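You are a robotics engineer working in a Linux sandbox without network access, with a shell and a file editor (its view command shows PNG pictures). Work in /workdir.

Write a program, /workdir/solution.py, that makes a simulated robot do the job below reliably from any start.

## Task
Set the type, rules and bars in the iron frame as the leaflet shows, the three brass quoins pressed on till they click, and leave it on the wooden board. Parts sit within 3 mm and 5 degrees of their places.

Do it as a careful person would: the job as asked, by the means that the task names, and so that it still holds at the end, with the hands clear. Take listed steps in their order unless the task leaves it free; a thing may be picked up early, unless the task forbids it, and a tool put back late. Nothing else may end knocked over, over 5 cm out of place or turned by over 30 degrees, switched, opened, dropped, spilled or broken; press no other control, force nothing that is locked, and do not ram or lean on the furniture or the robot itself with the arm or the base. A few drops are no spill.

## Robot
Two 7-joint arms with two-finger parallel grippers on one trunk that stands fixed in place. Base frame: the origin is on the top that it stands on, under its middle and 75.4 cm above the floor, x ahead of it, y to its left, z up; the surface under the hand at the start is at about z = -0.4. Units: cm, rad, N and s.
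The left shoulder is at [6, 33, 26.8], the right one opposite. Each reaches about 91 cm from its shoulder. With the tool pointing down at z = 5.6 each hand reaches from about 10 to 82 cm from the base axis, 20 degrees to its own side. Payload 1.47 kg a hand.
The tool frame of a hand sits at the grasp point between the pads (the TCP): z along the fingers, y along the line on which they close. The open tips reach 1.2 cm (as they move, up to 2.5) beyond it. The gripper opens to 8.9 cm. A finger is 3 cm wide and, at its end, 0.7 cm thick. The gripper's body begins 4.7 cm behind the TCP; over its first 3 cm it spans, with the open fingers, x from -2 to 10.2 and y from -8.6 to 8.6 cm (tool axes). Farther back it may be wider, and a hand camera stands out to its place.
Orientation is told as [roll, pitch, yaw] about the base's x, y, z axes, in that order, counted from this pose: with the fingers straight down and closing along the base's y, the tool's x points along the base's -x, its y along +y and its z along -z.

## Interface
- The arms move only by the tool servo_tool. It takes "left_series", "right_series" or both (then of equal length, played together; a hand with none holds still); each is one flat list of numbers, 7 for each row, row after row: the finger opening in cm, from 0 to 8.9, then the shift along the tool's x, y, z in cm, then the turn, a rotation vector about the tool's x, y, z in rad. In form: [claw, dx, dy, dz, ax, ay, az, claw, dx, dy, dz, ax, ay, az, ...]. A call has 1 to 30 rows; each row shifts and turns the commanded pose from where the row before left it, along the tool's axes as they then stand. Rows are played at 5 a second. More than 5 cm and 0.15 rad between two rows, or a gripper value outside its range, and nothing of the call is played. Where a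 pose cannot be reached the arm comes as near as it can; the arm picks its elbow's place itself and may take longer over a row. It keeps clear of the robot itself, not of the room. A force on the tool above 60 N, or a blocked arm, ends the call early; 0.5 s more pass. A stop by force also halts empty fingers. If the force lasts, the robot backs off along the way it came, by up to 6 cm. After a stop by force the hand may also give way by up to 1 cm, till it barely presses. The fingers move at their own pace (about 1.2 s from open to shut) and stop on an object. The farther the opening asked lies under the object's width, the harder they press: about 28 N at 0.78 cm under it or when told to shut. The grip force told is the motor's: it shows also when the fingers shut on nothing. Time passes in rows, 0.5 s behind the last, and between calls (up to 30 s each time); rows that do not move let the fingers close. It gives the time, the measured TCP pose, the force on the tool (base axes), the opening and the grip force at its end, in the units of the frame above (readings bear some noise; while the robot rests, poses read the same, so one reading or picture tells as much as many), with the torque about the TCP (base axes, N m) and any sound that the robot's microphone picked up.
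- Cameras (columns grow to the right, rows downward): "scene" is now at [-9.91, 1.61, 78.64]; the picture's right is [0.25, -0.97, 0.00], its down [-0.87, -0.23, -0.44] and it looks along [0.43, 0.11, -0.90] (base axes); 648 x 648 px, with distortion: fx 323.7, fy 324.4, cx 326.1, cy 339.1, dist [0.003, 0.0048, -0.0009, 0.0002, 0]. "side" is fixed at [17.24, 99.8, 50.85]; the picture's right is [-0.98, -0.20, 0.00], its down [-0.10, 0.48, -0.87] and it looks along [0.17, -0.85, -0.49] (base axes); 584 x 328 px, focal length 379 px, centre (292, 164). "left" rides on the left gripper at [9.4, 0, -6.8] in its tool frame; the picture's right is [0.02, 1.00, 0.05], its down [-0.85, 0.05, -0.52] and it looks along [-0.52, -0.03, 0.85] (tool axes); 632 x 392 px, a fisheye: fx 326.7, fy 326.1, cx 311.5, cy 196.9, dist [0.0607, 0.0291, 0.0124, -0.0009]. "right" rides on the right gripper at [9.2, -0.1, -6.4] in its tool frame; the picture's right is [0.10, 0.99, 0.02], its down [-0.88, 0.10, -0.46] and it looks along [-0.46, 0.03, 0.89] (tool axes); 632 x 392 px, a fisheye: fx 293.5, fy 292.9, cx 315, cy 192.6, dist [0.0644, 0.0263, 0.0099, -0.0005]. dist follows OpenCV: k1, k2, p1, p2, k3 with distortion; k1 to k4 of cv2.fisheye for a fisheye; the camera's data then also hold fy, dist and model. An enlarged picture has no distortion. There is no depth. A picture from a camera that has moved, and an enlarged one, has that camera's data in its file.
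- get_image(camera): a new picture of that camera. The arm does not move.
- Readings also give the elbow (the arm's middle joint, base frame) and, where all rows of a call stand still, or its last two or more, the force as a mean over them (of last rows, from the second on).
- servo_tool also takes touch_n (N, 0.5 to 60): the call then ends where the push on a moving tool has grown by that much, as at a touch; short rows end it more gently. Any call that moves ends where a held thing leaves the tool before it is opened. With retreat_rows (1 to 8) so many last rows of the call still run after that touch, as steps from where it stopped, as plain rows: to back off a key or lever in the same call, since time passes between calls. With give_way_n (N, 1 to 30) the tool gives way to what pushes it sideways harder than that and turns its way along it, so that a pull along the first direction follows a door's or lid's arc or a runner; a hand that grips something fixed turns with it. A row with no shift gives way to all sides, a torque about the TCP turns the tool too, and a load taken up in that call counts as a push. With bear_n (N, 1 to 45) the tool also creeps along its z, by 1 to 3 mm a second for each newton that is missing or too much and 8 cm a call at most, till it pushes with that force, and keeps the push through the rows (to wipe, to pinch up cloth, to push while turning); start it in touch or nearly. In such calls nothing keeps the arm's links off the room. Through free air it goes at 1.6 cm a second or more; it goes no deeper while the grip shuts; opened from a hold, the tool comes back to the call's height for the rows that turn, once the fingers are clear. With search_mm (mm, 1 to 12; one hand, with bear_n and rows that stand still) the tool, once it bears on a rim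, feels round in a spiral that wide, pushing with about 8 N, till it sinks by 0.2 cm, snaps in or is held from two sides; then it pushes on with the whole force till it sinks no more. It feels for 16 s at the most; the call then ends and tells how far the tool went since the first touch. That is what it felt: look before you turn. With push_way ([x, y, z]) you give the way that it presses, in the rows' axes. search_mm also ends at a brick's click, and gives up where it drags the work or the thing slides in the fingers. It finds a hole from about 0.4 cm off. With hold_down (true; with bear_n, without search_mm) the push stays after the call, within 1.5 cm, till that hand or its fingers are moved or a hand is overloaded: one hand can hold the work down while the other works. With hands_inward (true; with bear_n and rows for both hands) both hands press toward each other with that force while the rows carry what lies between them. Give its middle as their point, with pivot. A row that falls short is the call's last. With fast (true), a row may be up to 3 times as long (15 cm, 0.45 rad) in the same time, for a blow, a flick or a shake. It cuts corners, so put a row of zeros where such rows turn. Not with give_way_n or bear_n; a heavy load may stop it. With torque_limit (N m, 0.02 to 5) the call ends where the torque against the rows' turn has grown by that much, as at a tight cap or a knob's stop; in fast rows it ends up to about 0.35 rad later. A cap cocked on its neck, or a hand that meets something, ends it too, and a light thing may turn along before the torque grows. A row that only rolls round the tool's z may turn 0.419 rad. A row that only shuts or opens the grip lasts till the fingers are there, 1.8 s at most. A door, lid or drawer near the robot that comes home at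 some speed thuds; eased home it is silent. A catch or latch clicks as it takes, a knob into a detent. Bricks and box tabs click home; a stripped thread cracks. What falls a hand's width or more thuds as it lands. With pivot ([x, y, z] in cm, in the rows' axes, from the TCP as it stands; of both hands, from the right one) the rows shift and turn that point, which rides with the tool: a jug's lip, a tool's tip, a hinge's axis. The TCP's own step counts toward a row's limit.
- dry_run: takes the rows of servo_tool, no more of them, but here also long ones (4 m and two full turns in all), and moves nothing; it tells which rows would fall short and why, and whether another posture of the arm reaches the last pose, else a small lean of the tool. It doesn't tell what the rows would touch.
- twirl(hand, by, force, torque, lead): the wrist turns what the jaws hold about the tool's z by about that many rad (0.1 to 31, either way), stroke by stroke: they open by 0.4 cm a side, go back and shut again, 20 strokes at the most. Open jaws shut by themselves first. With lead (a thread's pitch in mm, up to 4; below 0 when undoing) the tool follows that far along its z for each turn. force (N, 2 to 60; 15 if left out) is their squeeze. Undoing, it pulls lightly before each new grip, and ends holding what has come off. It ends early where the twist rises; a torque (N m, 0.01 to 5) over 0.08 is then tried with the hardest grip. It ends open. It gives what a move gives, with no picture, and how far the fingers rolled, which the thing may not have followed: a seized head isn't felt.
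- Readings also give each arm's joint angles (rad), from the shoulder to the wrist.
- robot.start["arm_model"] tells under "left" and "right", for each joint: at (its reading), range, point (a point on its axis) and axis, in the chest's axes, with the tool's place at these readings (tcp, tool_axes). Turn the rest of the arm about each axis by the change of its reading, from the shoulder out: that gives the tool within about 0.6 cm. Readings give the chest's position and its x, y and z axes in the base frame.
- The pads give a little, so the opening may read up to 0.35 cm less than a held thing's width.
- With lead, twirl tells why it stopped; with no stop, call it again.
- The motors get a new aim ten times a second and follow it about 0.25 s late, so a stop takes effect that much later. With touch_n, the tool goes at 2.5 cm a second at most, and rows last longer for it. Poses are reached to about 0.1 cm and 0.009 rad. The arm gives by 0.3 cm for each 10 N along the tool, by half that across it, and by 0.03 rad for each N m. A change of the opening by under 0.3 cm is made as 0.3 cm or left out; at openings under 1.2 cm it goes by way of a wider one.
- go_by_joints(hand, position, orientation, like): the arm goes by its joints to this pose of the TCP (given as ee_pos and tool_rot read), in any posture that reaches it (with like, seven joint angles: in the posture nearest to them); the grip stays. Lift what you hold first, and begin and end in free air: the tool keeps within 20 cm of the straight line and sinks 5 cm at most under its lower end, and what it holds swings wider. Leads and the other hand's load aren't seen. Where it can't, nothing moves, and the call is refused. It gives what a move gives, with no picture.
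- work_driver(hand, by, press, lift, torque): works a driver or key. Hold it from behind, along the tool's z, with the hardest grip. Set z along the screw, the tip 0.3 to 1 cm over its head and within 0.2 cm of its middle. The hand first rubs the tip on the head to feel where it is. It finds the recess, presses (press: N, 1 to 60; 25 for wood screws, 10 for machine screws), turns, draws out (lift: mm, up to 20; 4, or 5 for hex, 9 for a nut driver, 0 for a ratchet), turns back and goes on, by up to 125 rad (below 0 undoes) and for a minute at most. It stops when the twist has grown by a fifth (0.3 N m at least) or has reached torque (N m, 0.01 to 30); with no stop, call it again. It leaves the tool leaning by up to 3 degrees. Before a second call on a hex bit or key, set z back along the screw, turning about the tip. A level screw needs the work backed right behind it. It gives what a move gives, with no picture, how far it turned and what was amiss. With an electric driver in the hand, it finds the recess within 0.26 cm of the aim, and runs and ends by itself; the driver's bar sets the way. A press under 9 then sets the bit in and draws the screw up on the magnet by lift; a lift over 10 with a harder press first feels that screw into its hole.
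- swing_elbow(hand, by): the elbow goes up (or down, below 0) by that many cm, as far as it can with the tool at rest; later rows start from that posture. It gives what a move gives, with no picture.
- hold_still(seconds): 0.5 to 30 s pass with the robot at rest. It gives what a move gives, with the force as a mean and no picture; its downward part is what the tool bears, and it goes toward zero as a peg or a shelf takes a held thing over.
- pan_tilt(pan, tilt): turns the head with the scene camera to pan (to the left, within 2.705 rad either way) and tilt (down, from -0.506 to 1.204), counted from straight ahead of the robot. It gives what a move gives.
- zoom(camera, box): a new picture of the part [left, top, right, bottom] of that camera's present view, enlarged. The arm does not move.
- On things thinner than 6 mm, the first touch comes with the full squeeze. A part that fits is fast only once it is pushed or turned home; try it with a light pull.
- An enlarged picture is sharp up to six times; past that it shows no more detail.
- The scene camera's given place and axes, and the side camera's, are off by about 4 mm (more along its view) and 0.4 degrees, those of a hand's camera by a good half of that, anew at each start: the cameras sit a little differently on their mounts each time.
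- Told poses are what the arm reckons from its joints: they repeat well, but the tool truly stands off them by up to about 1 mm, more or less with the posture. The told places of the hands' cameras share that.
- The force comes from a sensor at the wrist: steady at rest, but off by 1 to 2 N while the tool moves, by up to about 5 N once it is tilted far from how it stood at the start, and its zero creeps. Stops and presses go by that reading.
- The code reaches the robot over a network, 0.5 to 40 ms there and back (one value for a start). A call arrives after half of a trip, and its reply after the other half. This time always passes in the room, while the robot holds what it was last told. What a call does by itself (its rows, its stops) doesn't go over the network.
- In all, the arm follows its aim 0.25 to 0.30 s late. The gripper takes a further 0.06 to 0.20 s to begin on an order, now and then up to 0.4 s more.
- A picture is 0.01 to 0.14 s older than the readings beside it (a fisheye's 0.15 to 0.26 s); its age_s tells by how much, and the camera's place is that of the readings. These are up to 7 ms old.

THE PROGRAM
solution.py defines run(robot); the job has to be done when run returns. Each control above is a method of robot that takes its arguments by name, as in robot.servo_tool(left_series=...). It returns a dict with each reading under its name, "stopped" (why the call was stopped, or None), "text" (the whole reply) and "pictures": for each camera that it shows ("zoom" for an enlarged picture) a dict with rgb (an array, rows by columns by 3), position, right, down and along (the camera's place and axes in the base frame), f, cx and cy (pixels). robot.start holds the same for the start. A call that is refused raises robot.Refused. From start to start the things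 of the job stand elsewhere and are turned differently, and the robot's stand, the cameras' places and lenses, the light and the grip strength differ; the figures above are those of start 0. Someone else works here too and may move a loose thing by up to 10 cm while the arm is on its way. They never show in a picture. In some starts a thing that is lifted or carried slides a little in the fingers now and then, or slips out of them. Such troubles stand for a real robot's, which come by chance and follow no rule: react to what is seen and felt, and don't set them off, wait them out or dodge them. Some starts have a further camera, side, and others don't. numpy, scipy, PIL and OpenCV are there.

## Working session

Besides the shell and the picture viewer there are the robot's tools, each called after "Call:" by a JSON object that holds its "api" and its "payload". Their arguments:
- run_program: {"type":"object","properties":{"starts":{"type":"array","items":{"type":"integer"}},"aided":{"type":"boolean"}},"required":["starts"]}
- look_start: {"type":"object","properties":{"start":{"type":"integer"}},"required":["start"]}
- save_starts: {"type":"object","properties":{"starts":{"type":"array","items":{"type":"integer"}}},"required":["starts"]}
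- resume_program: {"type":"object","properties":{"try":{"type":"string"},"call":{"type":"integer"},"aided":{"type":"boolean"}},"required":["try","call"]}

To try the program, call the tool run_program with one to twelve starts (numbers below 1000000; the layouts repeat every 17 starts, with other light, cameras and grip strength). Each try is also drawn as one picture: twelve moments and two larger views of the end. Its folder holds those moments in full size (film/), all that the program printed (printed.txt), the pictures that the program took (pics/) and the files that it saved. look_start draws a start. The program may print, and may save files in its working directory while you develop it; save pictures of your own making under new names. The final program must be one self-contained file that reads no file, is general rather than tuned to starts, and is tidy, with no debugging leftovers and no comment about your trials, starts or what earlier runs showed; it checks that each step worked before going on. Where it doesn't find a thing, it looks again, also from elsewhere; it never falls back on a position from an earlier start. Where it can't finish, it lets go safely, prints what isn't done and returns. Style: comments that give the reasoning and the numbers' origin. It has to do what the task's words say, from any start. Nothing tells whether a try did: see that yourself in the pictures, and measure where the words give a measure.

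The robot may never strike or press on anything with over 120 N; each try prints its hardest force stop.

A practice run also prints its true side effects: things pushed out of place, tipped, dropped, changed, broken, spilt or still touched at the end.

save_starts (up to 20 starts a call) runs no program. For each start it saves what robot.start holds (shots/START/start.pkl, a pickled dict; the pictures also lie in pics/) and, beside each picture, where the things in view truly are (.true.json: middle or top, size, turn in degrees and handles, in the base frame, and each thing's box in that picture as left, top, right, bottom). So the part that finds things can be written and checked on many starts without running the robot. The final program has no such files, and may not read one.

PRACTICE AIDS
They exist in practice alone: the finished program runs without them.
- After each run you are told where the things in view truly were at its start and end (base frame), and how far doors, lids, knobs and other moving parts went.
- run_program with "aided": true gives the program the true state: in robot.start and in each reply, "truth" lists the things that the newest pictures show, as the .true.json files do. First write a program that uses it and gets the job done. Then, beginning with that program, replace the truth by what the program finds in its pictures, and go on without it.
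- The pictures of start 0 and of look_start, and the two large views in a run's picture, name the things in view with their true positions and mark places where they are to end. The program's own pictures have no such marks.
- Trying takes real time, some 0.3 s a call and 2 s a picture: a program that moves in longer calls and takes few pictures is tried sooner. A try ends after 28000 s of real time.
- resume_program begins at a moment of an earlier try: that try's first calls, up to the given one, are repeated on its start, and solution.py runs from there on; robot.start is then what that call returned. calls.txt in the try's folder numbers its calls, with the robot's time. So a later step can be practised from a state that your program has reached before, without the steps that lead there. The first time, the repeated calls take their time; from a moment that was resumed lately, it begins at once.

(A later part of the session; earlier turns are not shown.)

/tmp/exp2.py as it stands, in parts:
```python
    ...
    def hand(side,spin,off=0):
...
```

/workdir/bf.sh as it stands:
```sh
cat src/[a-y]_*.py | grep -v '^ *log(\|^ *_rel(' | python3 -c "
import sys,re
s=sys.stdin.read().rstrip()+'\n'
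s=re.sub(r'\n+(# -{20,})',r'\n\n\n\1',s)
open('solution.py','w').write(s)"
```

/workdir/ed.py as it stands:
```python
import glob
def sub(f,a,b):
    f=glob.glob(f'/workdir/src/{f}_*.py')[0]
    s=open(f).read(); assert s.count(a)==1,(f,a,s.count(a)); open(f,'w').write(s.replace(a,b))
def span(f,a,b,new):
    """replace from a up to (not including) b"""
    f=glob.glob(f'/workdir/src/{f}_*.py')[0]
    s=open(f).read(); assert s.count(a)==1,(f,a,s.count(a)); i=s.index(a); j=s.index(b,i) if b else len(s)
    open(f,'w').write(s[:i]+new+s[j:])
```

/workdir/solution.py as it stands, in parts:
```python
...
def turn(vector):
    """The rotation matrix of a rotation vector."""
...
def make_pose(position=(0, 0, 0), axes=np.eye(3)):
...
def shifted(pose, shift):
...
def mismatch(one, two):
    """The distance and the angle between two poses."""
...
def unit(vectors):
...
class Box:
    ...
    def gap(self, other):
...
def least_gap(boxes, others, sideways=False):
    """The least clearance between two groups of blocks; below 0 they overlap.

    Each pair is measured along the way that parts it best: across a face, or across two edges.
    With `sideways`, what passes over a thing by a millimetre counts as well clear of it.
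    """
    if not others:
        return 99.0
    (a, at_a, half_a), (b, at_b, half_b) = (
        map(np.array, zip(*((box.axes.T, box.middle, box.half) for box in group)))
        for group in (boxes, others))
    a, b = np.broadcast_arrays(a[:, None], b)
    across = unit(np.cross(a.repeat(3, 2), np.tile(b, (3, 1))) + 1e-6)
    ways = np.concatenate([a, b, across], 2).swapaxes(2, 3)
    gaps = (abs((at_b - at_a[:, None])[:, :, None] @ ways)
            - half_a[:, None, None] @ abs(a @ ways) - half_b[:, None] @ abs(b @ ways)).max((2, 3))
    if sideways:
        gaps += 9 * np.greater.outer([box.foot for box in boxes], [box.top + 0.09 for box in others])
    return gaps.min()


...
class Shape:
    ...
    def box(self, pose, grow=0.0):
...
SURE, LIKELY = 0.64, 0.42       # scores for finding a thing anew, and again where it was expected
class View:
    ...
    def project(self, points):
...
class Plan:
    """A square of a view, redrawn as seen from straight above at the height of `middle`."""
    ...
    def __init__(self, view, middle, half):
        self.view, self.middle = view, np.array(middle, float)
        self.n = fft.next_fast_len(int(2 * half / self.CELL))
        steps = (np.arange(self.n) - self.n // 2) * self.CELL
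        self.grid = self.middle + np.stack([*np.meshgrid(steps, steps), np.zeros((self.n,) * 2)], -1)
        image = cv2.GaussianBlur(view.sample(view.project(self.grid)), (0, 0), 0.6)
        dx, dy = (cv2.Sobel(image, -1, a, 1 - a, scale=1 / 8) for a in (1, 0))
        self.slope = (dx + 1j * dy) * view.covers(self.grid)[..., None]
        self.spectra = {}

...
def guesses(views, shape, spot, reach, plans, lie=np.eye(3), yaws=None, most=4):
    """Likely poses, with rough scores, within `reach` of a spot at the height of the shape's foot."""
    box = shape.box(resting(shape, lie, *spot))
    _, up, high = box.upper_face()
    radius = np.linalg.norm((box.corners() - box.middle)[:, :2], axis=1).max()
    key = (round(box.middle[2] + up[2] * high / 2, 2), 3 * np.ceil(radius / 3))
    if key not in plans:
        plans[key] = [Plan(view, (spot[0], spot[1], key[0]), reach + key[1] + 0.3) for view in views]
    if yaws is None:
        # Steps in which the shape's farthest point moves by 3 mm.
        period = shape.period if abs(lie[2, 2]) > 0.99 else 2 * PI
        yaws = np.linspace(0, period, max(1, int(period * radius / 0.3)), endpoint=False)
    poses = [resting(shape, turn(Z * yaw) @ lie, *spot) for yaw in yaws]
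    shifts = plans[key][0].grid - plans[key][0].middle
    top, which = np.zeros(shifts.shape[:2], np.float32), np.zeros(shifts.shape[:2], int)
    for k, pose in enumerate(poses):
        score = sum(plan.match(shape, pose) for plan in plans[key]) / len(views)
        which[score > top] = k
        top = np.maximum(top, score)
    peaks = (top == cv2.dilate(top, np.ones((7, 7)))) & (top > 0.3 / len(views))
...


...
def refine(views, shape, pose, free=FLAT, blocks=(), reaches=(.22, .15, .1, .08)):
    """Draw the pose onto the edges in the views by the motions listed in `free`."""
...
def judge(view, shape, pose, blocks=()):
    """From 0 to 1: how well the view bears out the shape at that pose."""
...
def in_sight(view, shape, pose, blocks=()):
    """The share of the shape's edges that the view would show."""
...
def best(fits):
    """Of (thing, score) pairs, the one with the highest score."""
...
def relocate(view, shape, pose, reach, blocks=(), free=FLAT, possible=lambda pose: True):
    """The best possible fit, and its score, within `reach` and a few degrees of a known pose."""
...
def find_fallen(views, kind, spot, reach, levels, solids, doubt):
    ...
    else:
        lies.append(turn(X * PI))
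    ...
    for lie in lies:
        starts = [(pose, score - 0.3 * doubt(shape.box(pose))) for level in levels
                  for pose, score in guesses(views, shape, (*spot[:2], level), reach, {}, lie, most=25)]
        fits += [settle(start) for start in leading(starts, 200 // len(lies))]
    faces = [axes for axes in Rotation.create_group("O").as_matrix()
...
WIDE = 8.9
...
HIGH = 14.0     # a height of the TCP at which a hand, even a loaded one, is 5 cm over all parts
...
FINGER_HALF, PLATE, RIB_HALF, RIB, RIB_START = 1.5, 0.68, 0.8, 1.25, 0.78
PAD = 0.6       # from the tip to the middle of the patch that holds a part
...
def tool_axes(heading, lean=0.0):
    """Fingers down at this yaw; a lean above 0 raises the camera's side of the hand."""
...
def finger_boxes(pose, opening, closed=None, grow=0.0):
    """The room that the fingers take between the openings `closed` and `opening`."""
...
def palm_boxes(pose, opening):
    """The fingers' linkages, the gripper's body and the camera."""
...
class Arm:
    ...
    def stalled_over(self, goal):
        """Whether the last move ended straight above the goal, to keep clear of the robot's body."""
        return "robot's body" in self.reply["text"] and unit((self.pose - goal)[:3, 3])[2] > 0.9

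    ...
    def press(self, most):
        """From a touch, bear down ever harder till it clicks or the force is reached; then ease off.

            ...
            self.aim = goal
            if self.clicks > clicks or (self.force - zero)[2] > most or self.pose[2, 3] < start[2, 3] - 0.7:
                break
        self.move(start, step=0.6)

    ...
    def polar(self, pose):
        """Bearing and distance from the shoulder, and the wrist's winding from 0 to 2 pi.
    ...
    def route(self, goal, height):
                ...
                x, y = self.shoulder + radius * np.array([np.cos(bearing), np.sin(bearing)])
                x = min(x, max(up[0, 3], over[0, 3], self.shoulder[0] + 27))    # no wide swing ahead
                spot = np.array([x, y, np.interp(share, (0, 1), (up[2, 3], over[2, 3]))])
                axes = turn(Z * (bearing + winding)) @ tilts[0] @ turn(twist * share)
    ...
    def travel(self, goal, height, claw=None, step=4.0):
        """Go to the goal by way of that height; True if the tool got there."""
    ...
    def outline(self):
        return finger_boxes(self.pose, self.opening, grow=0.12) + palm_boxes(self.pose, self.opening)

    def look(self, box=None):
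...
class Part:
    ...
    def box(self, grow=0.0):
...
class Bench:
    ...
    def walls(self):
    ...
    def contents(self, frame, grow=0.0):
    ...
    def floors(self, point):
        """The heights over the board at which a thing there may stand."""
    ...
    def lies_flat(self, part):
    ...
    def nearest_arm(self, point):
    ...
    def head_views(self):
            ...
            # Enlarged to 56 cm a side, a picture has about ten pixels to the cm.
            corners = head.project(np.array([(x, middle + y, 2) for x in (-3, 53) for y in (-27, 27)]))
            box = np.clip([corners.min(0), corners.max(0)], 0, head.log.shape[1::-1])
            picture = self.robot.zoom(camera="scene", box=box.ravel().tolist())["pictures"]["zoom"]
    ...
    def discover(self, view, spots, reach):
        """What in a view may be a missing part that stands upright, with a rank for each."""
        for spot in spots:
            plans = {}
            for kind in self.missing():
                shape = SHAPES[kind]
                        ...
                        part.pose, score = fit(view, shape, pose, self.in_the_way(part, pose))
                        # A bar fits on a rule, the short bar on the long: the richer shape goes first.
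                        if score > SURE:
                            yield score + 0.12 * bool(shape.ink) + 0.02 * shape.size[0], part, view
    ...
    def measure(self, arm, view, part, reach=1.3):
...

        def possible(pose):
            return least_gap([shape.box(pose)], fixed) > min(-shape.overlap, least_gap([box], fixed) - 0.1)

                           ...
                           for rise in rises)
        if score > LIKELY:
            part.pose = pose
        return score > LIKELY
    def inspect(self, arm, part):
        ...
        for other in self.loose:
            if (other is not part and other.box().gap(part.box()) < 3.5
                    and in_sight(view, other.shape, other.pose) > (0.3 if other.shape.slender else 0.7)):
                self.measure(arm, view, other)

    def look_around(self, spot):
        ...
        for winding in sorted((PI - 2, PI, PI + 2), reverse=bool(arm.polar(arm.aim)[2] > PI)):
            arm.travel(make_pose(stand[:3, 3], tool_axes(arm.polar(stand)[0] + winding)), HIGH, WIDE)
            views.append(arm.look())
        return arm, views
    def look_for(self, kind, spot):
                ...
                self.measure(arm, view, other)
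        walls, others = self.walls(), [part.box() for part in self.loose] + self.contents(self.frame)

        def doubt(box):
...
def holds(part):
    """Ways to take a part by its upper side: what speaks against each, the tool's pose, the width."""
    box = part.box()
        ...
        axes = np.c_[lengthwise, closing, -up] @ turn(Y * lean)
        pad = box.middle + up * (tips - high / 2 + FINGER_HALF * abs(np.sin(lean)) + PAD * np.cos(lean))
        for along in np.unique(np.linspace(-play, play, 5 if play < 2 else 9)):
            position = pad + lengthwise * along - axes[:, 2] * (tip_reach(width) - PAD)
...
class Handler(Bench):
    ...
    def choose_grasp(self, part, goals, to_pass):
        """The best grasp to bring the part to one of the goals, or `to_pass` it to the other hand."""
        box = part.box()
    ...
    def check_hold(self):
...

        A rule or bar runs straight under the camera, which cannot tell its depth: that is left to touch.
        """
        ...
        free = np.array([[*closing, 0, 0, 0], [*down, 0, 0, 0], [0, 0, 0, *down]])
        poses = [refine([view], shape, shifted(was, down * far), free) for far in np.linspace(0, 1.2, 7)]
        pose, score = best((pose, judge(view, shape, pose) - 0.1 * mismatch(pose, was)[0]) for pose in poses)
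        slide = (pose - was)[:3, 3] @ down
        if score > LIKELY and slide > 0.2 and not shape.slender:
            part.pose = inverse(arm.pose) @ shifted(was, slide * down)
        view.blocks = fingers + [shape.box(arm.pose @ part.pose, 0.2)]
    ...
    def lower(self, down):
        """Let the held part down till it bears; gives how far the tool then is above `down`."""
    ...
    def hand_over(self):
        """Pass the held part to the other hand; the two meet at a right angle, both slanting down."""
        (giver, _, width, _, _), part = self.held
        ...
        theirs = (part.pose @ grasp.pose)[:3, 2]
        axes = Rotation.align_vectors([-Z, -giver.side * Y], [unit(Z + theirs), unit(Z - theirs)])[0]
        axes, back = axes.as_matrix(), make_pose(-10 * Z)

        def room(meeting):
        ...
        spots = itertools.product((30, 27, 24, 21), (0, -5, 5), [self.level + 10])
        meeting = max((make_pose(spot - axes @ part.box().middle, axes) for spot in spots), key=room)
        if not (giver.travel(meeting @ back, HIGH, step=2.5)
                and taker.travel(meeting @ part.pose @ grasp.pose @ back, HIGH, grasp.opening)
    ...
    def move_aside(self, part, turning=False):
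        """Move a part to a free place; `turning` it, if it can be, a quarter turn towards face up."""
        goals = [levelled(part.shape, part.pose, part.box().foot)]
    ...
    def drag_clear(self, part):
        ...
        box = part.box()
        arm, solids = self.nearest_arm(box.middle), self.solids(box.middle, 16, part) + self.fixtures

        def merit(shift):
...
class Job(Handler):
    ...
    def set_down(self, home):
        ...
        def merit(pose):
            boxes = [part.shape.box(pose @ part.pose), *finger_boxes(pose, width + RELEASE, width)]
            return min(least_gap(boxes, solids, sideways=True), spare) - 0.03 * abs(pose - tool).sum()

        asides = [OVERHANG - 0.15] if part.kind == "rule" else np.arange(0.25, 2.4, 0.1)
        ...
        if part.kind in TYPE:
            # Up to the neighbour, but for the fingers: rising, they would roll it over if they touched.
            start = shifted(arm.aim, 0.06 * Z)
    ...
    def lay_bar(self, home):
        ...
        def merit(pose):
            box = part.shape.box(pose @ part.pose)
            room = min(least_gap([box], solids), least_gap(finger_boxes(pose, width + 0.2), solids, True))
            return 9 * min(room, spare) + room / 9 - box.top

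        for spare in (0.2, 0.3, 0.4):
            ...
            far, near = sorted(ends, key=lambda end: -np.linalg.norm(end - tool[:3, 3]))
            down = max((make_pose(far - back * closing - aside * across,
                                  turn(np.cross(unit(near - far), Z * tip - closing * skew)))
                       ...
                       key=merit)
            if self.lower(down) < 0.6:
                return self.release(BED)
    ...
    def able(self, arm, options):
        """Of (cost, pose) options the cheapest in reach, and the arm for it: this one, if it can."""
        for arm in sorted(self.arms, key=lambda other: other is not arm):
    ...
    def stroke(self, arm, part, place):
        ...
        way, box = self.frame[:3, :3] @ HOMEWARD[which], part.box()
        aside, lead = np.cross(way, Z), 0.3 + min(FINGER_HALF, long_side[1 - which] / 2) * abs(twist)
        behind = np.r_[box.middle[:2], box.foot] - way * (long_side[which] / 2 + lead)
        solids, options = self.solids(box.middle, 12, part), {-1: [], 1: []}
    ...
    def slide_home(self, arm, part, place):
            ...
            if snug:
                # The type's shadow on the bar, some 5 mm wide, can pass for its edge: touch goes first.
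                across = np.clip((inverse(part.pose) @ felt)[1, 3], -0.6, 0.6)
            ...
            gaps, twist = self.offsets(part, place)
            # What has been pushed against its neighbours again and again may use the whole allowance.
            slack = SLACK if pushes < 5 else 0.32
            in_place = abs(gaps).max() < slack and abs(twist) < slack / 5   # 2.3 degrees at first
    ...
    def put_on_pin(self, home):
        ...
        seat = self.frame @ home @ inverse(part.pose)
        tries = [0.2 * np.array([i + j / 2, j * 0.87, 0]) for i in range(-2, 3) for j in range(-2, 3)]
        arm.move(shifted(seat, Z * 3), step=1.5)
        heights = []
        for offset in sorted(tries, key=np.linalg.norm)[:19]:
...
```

```bash
cd /workdir && rm -rf src_045 && cp -r src src_045 && cat > e1.py <<'EOF'
from ed import *
sub('a','''        gaps += 9 * np.greater.outer([box.foot for box in boxes], [box.top + 0.09 for box in others])
''','''        feet, tops = [box.foot for box in boxes], [box.top for box in others]
        gaps += 9 * (np.subtract.outer(feet, tops) > 0.09)
''')
sub('c','''self.middle + np.stack([*np.meshgrid(steps, steps), np.zeros((self.n,) * 2)], -1)''','''self.middle + np.dstack([*np.meshgrid(steps, steps), np.zeros((self.n,) * 2)])''')
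sub('c','''"""Likely poses, with rough scores, within `reach` of a spot at the height of the shape's foot."""''','''"""Likely poses, with rough scores, within `reach` of a spot level with the shape's foot."""''')
sub('c','Plan(view, (spot[0], spot[1], key[0]),','Plan(view, (*spot[:2], key[0]),')
sub('c','''        starts = [(pose, score - 0.3 * doubt(shape.box(pose))) for level in levels
                  for pose, score in guesses(views, shape, (*spot[:2], level), reach, {}, lie, most=25)]
''','''        starts = [(pose, score - 0.3 * doubt(shape.box(pose))) for level in levels for pose, score
                  in guesses(views, shape, (*spot[:2], level), reach, {}, lie, most=25)]
''')
sub('d',"""straight above the goal, to keep clear of the robot's body.""","""straight above the goal, held off by the robot's body.""")
sub('d','''"""From a touch, bear down ever harder till it clicks or the force is reached; then ease off.''','''"""From a touch, bear down ever harder till it clicks or `most` is reached; then ease off.''')
sub('d','''            if self.clicks > clicks or (self.force - zero)[2] > most or self.pose[2, 3] < start[2, 3] - 0.7:
''','''            sunk = (start - self.pose)[2, 3]
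            if self.clicks > clicks or (self.force - zero)[2] > most or sunk > 0.7:
''')
sub('d','''                x = min(x, max(up[0, 3], over[0, 3], self.shoulder[0] + 27))    # no wide swing ahead
''','''                # No wide swing ahead, where the leaflet stands.
                x = min(x, max(up[0, 3], over[0, 3], self.shoulder[0] + 27))
''')
sub('d','''        return finger_boxes(self.pose, self.opening, grow=0.12) + palm_boxes(self.pose, self.opening)
''','''        pose, opening = self.pose, self.opening
        return finger_boxes(pose, opening, grow=0.12) + palm_boxes(pose, opening)
''')
sub('e','''            corners = head.project(np.array([(x, middle + y, 2) for x in (-3, 53) for y in (-27, 27)]))
''','''            square = [(x, middle + y, 2) for x in (-3, 53) for y in (-27, 27)]
            corners = head.project(np.array(square))
''')
sub('e','''                        # A bar fits on a rule, the short bar on the long: the richer shape goes first.
''','')
sub('e','''that stands upright, with a rank for each."""''','''that stands upright, with a rank for each.

        A bar also fits on a rule, and the short bar on the long: the richer shape ranks higher.
        """''')
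span('e','''
        def possible(pose):''','''        if score > LIKELY:
            part.pose = pose''','''        least = min(-shape.overlap, least_gap([box], fixed) - 0.1)
        rises = arm.level + self.floors(box.middle) - box.foot if self.lies_flat(part) else [0]
        pose, score = best(relocate(view, shape, shifted(part.pose, Z * rise), reach, blocks,
                                    possible=lambda at: least_gap([shape.box(at)], fixed) > least)
                           for rise in rises)
''')
sub('e','''            if (other is not part and other.box().gap(part.box()) < 3.5
                    and in_sight(view, other.shape, other.pose) > (0.3 if other.shape.slender else 0.7)):
''','''            shows = in_sight(view, other.shape, other.pose) > (0.3 if other.shape.slender else 0.7)
            if shows and other is not part and other.box().gap(part.box()) < 3.5:
''')
sub('e','''            arm.travel(make_pose(stand[:3, 3], tool_axes(arm.polar(stand)[0] + winding)), HIGH, WIDE)
''','''            axes = tool_axes(arm.polar(stand)[0] + winding)
            arm.travel(make_pose(stand[:3, 3], axes), HIGH, WIDE)
''')
sub('e','''        walls, others = self.walls(), [part.box() for part in self.loose] + self.contents(self.frame)
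''','''        walls = self.walls()
        others = [part.box() for part in self.loose] + self.contents(self.frame)
''')
sub('f','''"""Ways to take a part by its upper side: what speaks against each, the tool's pose, the width."""''','''"""Ways to take a part by its upper side, each as a drawback, the tool's pose and a width."""''')
sub('f','''        pad = box.middle + up * (tips - high / 2 + FINGER_HALF * abs(np.sin(lean)) + PAD * np.cos(lean))
''','''        pad_high = tips + FINGER_HALF * abs(np.sin(lean)) + PAD * np.cos(lean)
        pad = box.middle + up * (pad_high - high / 2)
''')
sub('f','''to one of the goals, or `to_pass` it to the other hand."""''','''to one of the goals, or `to_pass` it on."""''')
sub('f','''A rule or bar runs straight under the camera, which cannot tell its depth: that is left to touch.''','''A rule or bar runs straight under the camera, so its depth is left to touch.''')
sub('f','''        poses = [refine([view], shape, shifted(was, down * far), free) for far in np.linspace(0, 1.2, 7)]
        pose, score = best((pose, judge(view, shape, pose) - 0.1 * mismatch(pose, was)[0]) for pose in poses)
''','''        poses = [refine([view], shape, shifted(was, down * far), free)
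                 for far in np.linspace(0, 1.2, 7)]
        pose, score = best((pose, judge(view, shape, pose) - 0.1 * mismatch(pose, was)[0])
                           for pose in poses)
''')
sub('f','''the other hand; the two meet at a right angle, both slanting down."""''','''the other hand; the two slant down and meet at a right angle."""''')
sub('f','''        axes = Rotation.align_vectors([-Z, -giver.side * Y], [unit(Z + theirs), unit(Z - theirs)])[0]
        axes, back = axes.as_matrix(), make_pose(-10 * Z)
''','''        between = [unit(Z + theirs), unit(Z - theirs)]
        axes = Rotation.align_vectors([-Z, -giver.side * Y], between)[0].as_matrix()
        back = make_pose(-10 * Z)
''')
sub('f','''        meeting = max((make_pose(spot - axes @ part.box().middle, axes) for spot in spots), key=room)
''','''        meeting = max((make_pose(at - axes @ part.box().middle, axes) for at in spots), key=room)
''')
sub('f','''"""Move a part to a free place; `turning` it, if it can be, a quarter turn towards face up."""''','''"""Move a part to a free place, `turning` it, if it can be, a quarter towards face up."""''')
sub('f','''        arm, solids = self.nearest_arm(box.middle), self.solids(box.middle, 16, part) + self.fixtures
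''','''        arm = self.nearest_arm(box.middle)
        solids = self.solids(box.middle, 16, part) + self.fixtures
''')
sub('g','''            return min(least_gap(boxes, solids, sideways=True), spare) - 0.03 * abs(pose - tool).sum()
''','''            room = least_gap(boxes, solids, sideways=True)
            return min(room, spare) - 0.03 * abs(pose - tool).sum()
''')
sub('g','''# Up to the neighbour, but for the fingers: rising, they would roll it over if they touched.''','''# On to the neighbour, but the fingers keep off it: rising, they would roll it over.''')
sub('g','''            room = min(least_gap([box], solids), least_gap(finger_boxes(pose, width + 0.2), solids, True))
''','''            room = min(least_gap([box], solids),
                       least_gap(finger_boxes(pose, width + 0.2), solids, sideways=True))
''')
span('g','''            down = max((make_pose(far - back''','''            if self.lower(down) < 0.6''','''            # Short of the pins, and leaving a finger's room between the bar's end and the wall.
            options = itertools.product((0.27, 0.45), (0.5, 1.6, 1.8, 1.9), (0, 0.04, 0.08),
                                        np.arange(0, 0.25, 0.01))
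            down = max((make_pose(far - back * closing - aside * across,
                                  turn(np.cross(unit(near - far), Z * tip - closing * skew)))
                        @ shifted(tool, -far) for back, aside, skew, tip in options), key=merit)
''')
sub('g','''"""Of (cost, pose) options the cheapest in reach, and the arm for it: this one, if it can."""''','''"""The arm, this one if it can, and the cheapest in its reach of (cost, pose) options."""''')
sub('g','''        aside, lead = np.cross(way, Z), 0.3 + min(FINGER_HALF, long_side[1 - which] / 2) * abs(twist)
''','''        aside = np.cross(way, Z)
        lead = 0.3 + min(FINGER_HALF, long_side[1 - which] / 2) * abs(twist)
''')
sub('g',"""# The type's shadow on the bar, some 5 mm wide, can pass for its edge: touch goes first.""","""# The type's shadow on the bar, some 5 mm wide, can pass for its edge: go by touch.""")
sub('g','''# What has been pushed against its neighbours again and again may use the whole allowance.''','''# What has been pushed home again and again may use the whole allowance.''')
sub('g','''        tries = [0.2 * np.array([i + j / 2, j * 0.87, 0]) for i in range(-2, 3) for j in range(-2, 3)]
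''','''        tries = [0.2 * np.array([i + j / 2, j * 0.87, 0])
                 for i in range(-2, 3) for j in range(-2, 3)]
''')
EOF
python3 e1.py; sh bf.sh; python3 -m py_compile solution.py; grep -n '.\{101,\}' solution.py; python3 -m pyflakes solution.py 2>&1 | head; grep -n -i "start [0-9]\|trial\|debug\|earlier run\|open(" solution.py; grep -n "print(" solution.py; OMP_NUM_THREADS=1 python3 q7.py 040_274 | head -2; OMP_NUM_THREADS=1 timeout 200 python3 q3.py 75 a | tr -d '()'; cp solution.py final_a.py
```

```text
2099:        """Do the next thing towards filling the place; `anew` takes up even a part that is near it."""
python3.13: No module named pyflakes
2147:                print(trouble)
2159:        print(reason)
2162:        print("Not set:", ", ".join(place.kind for place in job.open_places()))
2164:        print("The forme is set and all three quoins have clicked.")
040_274 669 [-2.1 -5.2  1.9] ['True right w2.0 tilt26 low1.44'] 1s
040_274 705 [-2.1 -5.2  2. ] ['True right w2.0 tilt26 low1.49'] 1sTraceback (most recent call last):
  File "/workdir/q7.py", line 13, in <module>
    print(r,n,(inverse(j.frame)@p.pose)[:3,3].round(1),o,'%.0fs'%(time.time()-t),flush=True)
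    ~~~~~^^^^^^^^^^^^^^^^^^^^^^^^^^^^^^^^^^^^^^^^^^^^^^^^^^^^^^^^^^^^^^^^^^^^^^^^^^^^^^^^^^^
BrokenPipeError: [Errno 32] Broken pipe
Exception ignored on flushing sys.stdout:
BrokenPipeError: [Errno 32] Broken pipe
Traceback (most recent call last):
  File "/workdir/q3.py", line 3, in <module>
    for i in eval(sys.argv[1]):
             ~~~~^^^^^^^^^^^^^
TypeError: 'int' object is not iterable
```

```bash
cd /workdir && cat > e1.py <<'EOF'
from ed import *
sub('g','''towards filling the place; `anew` takes up even a part that is near it."""''','''towards filling the place; `anew` takes up even a part near it."""''')
sub('g','else 0.32','else 0.3')
EOF
python3 e1.py; sh bf.sh; python3 -m py_compile solution.py; cp solution.py final_a.py; OMP_NUM_THREADS=1 timeout 200 python3 q3.py 75, a | tr -d '()'; tail -20 solution.py
```

```text
75 038_270@714 t102/0.36 > t65/0.74 d2.7 [0.86, 0.61, 0.82] 25s
                    self.make_room(self.subject)
            except Trouble as trouble:
                print(trouble)
                troubles[place] += 1
                upset = True
            moves[place] += 1


def run(robot):
    job = Job(robot)
    try:
        job.get_ready()
        job.work()
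    except Exception as reason:     # whatever went wrong, the hands have to let go and stand off
        print(reason)
    job.let_go()
    if job.open_places():
        print("Not set:", ", ".join(place.kind for place in job.open_places()))
    else:
        print("The forme is set and all three quoins have clicked.")
```

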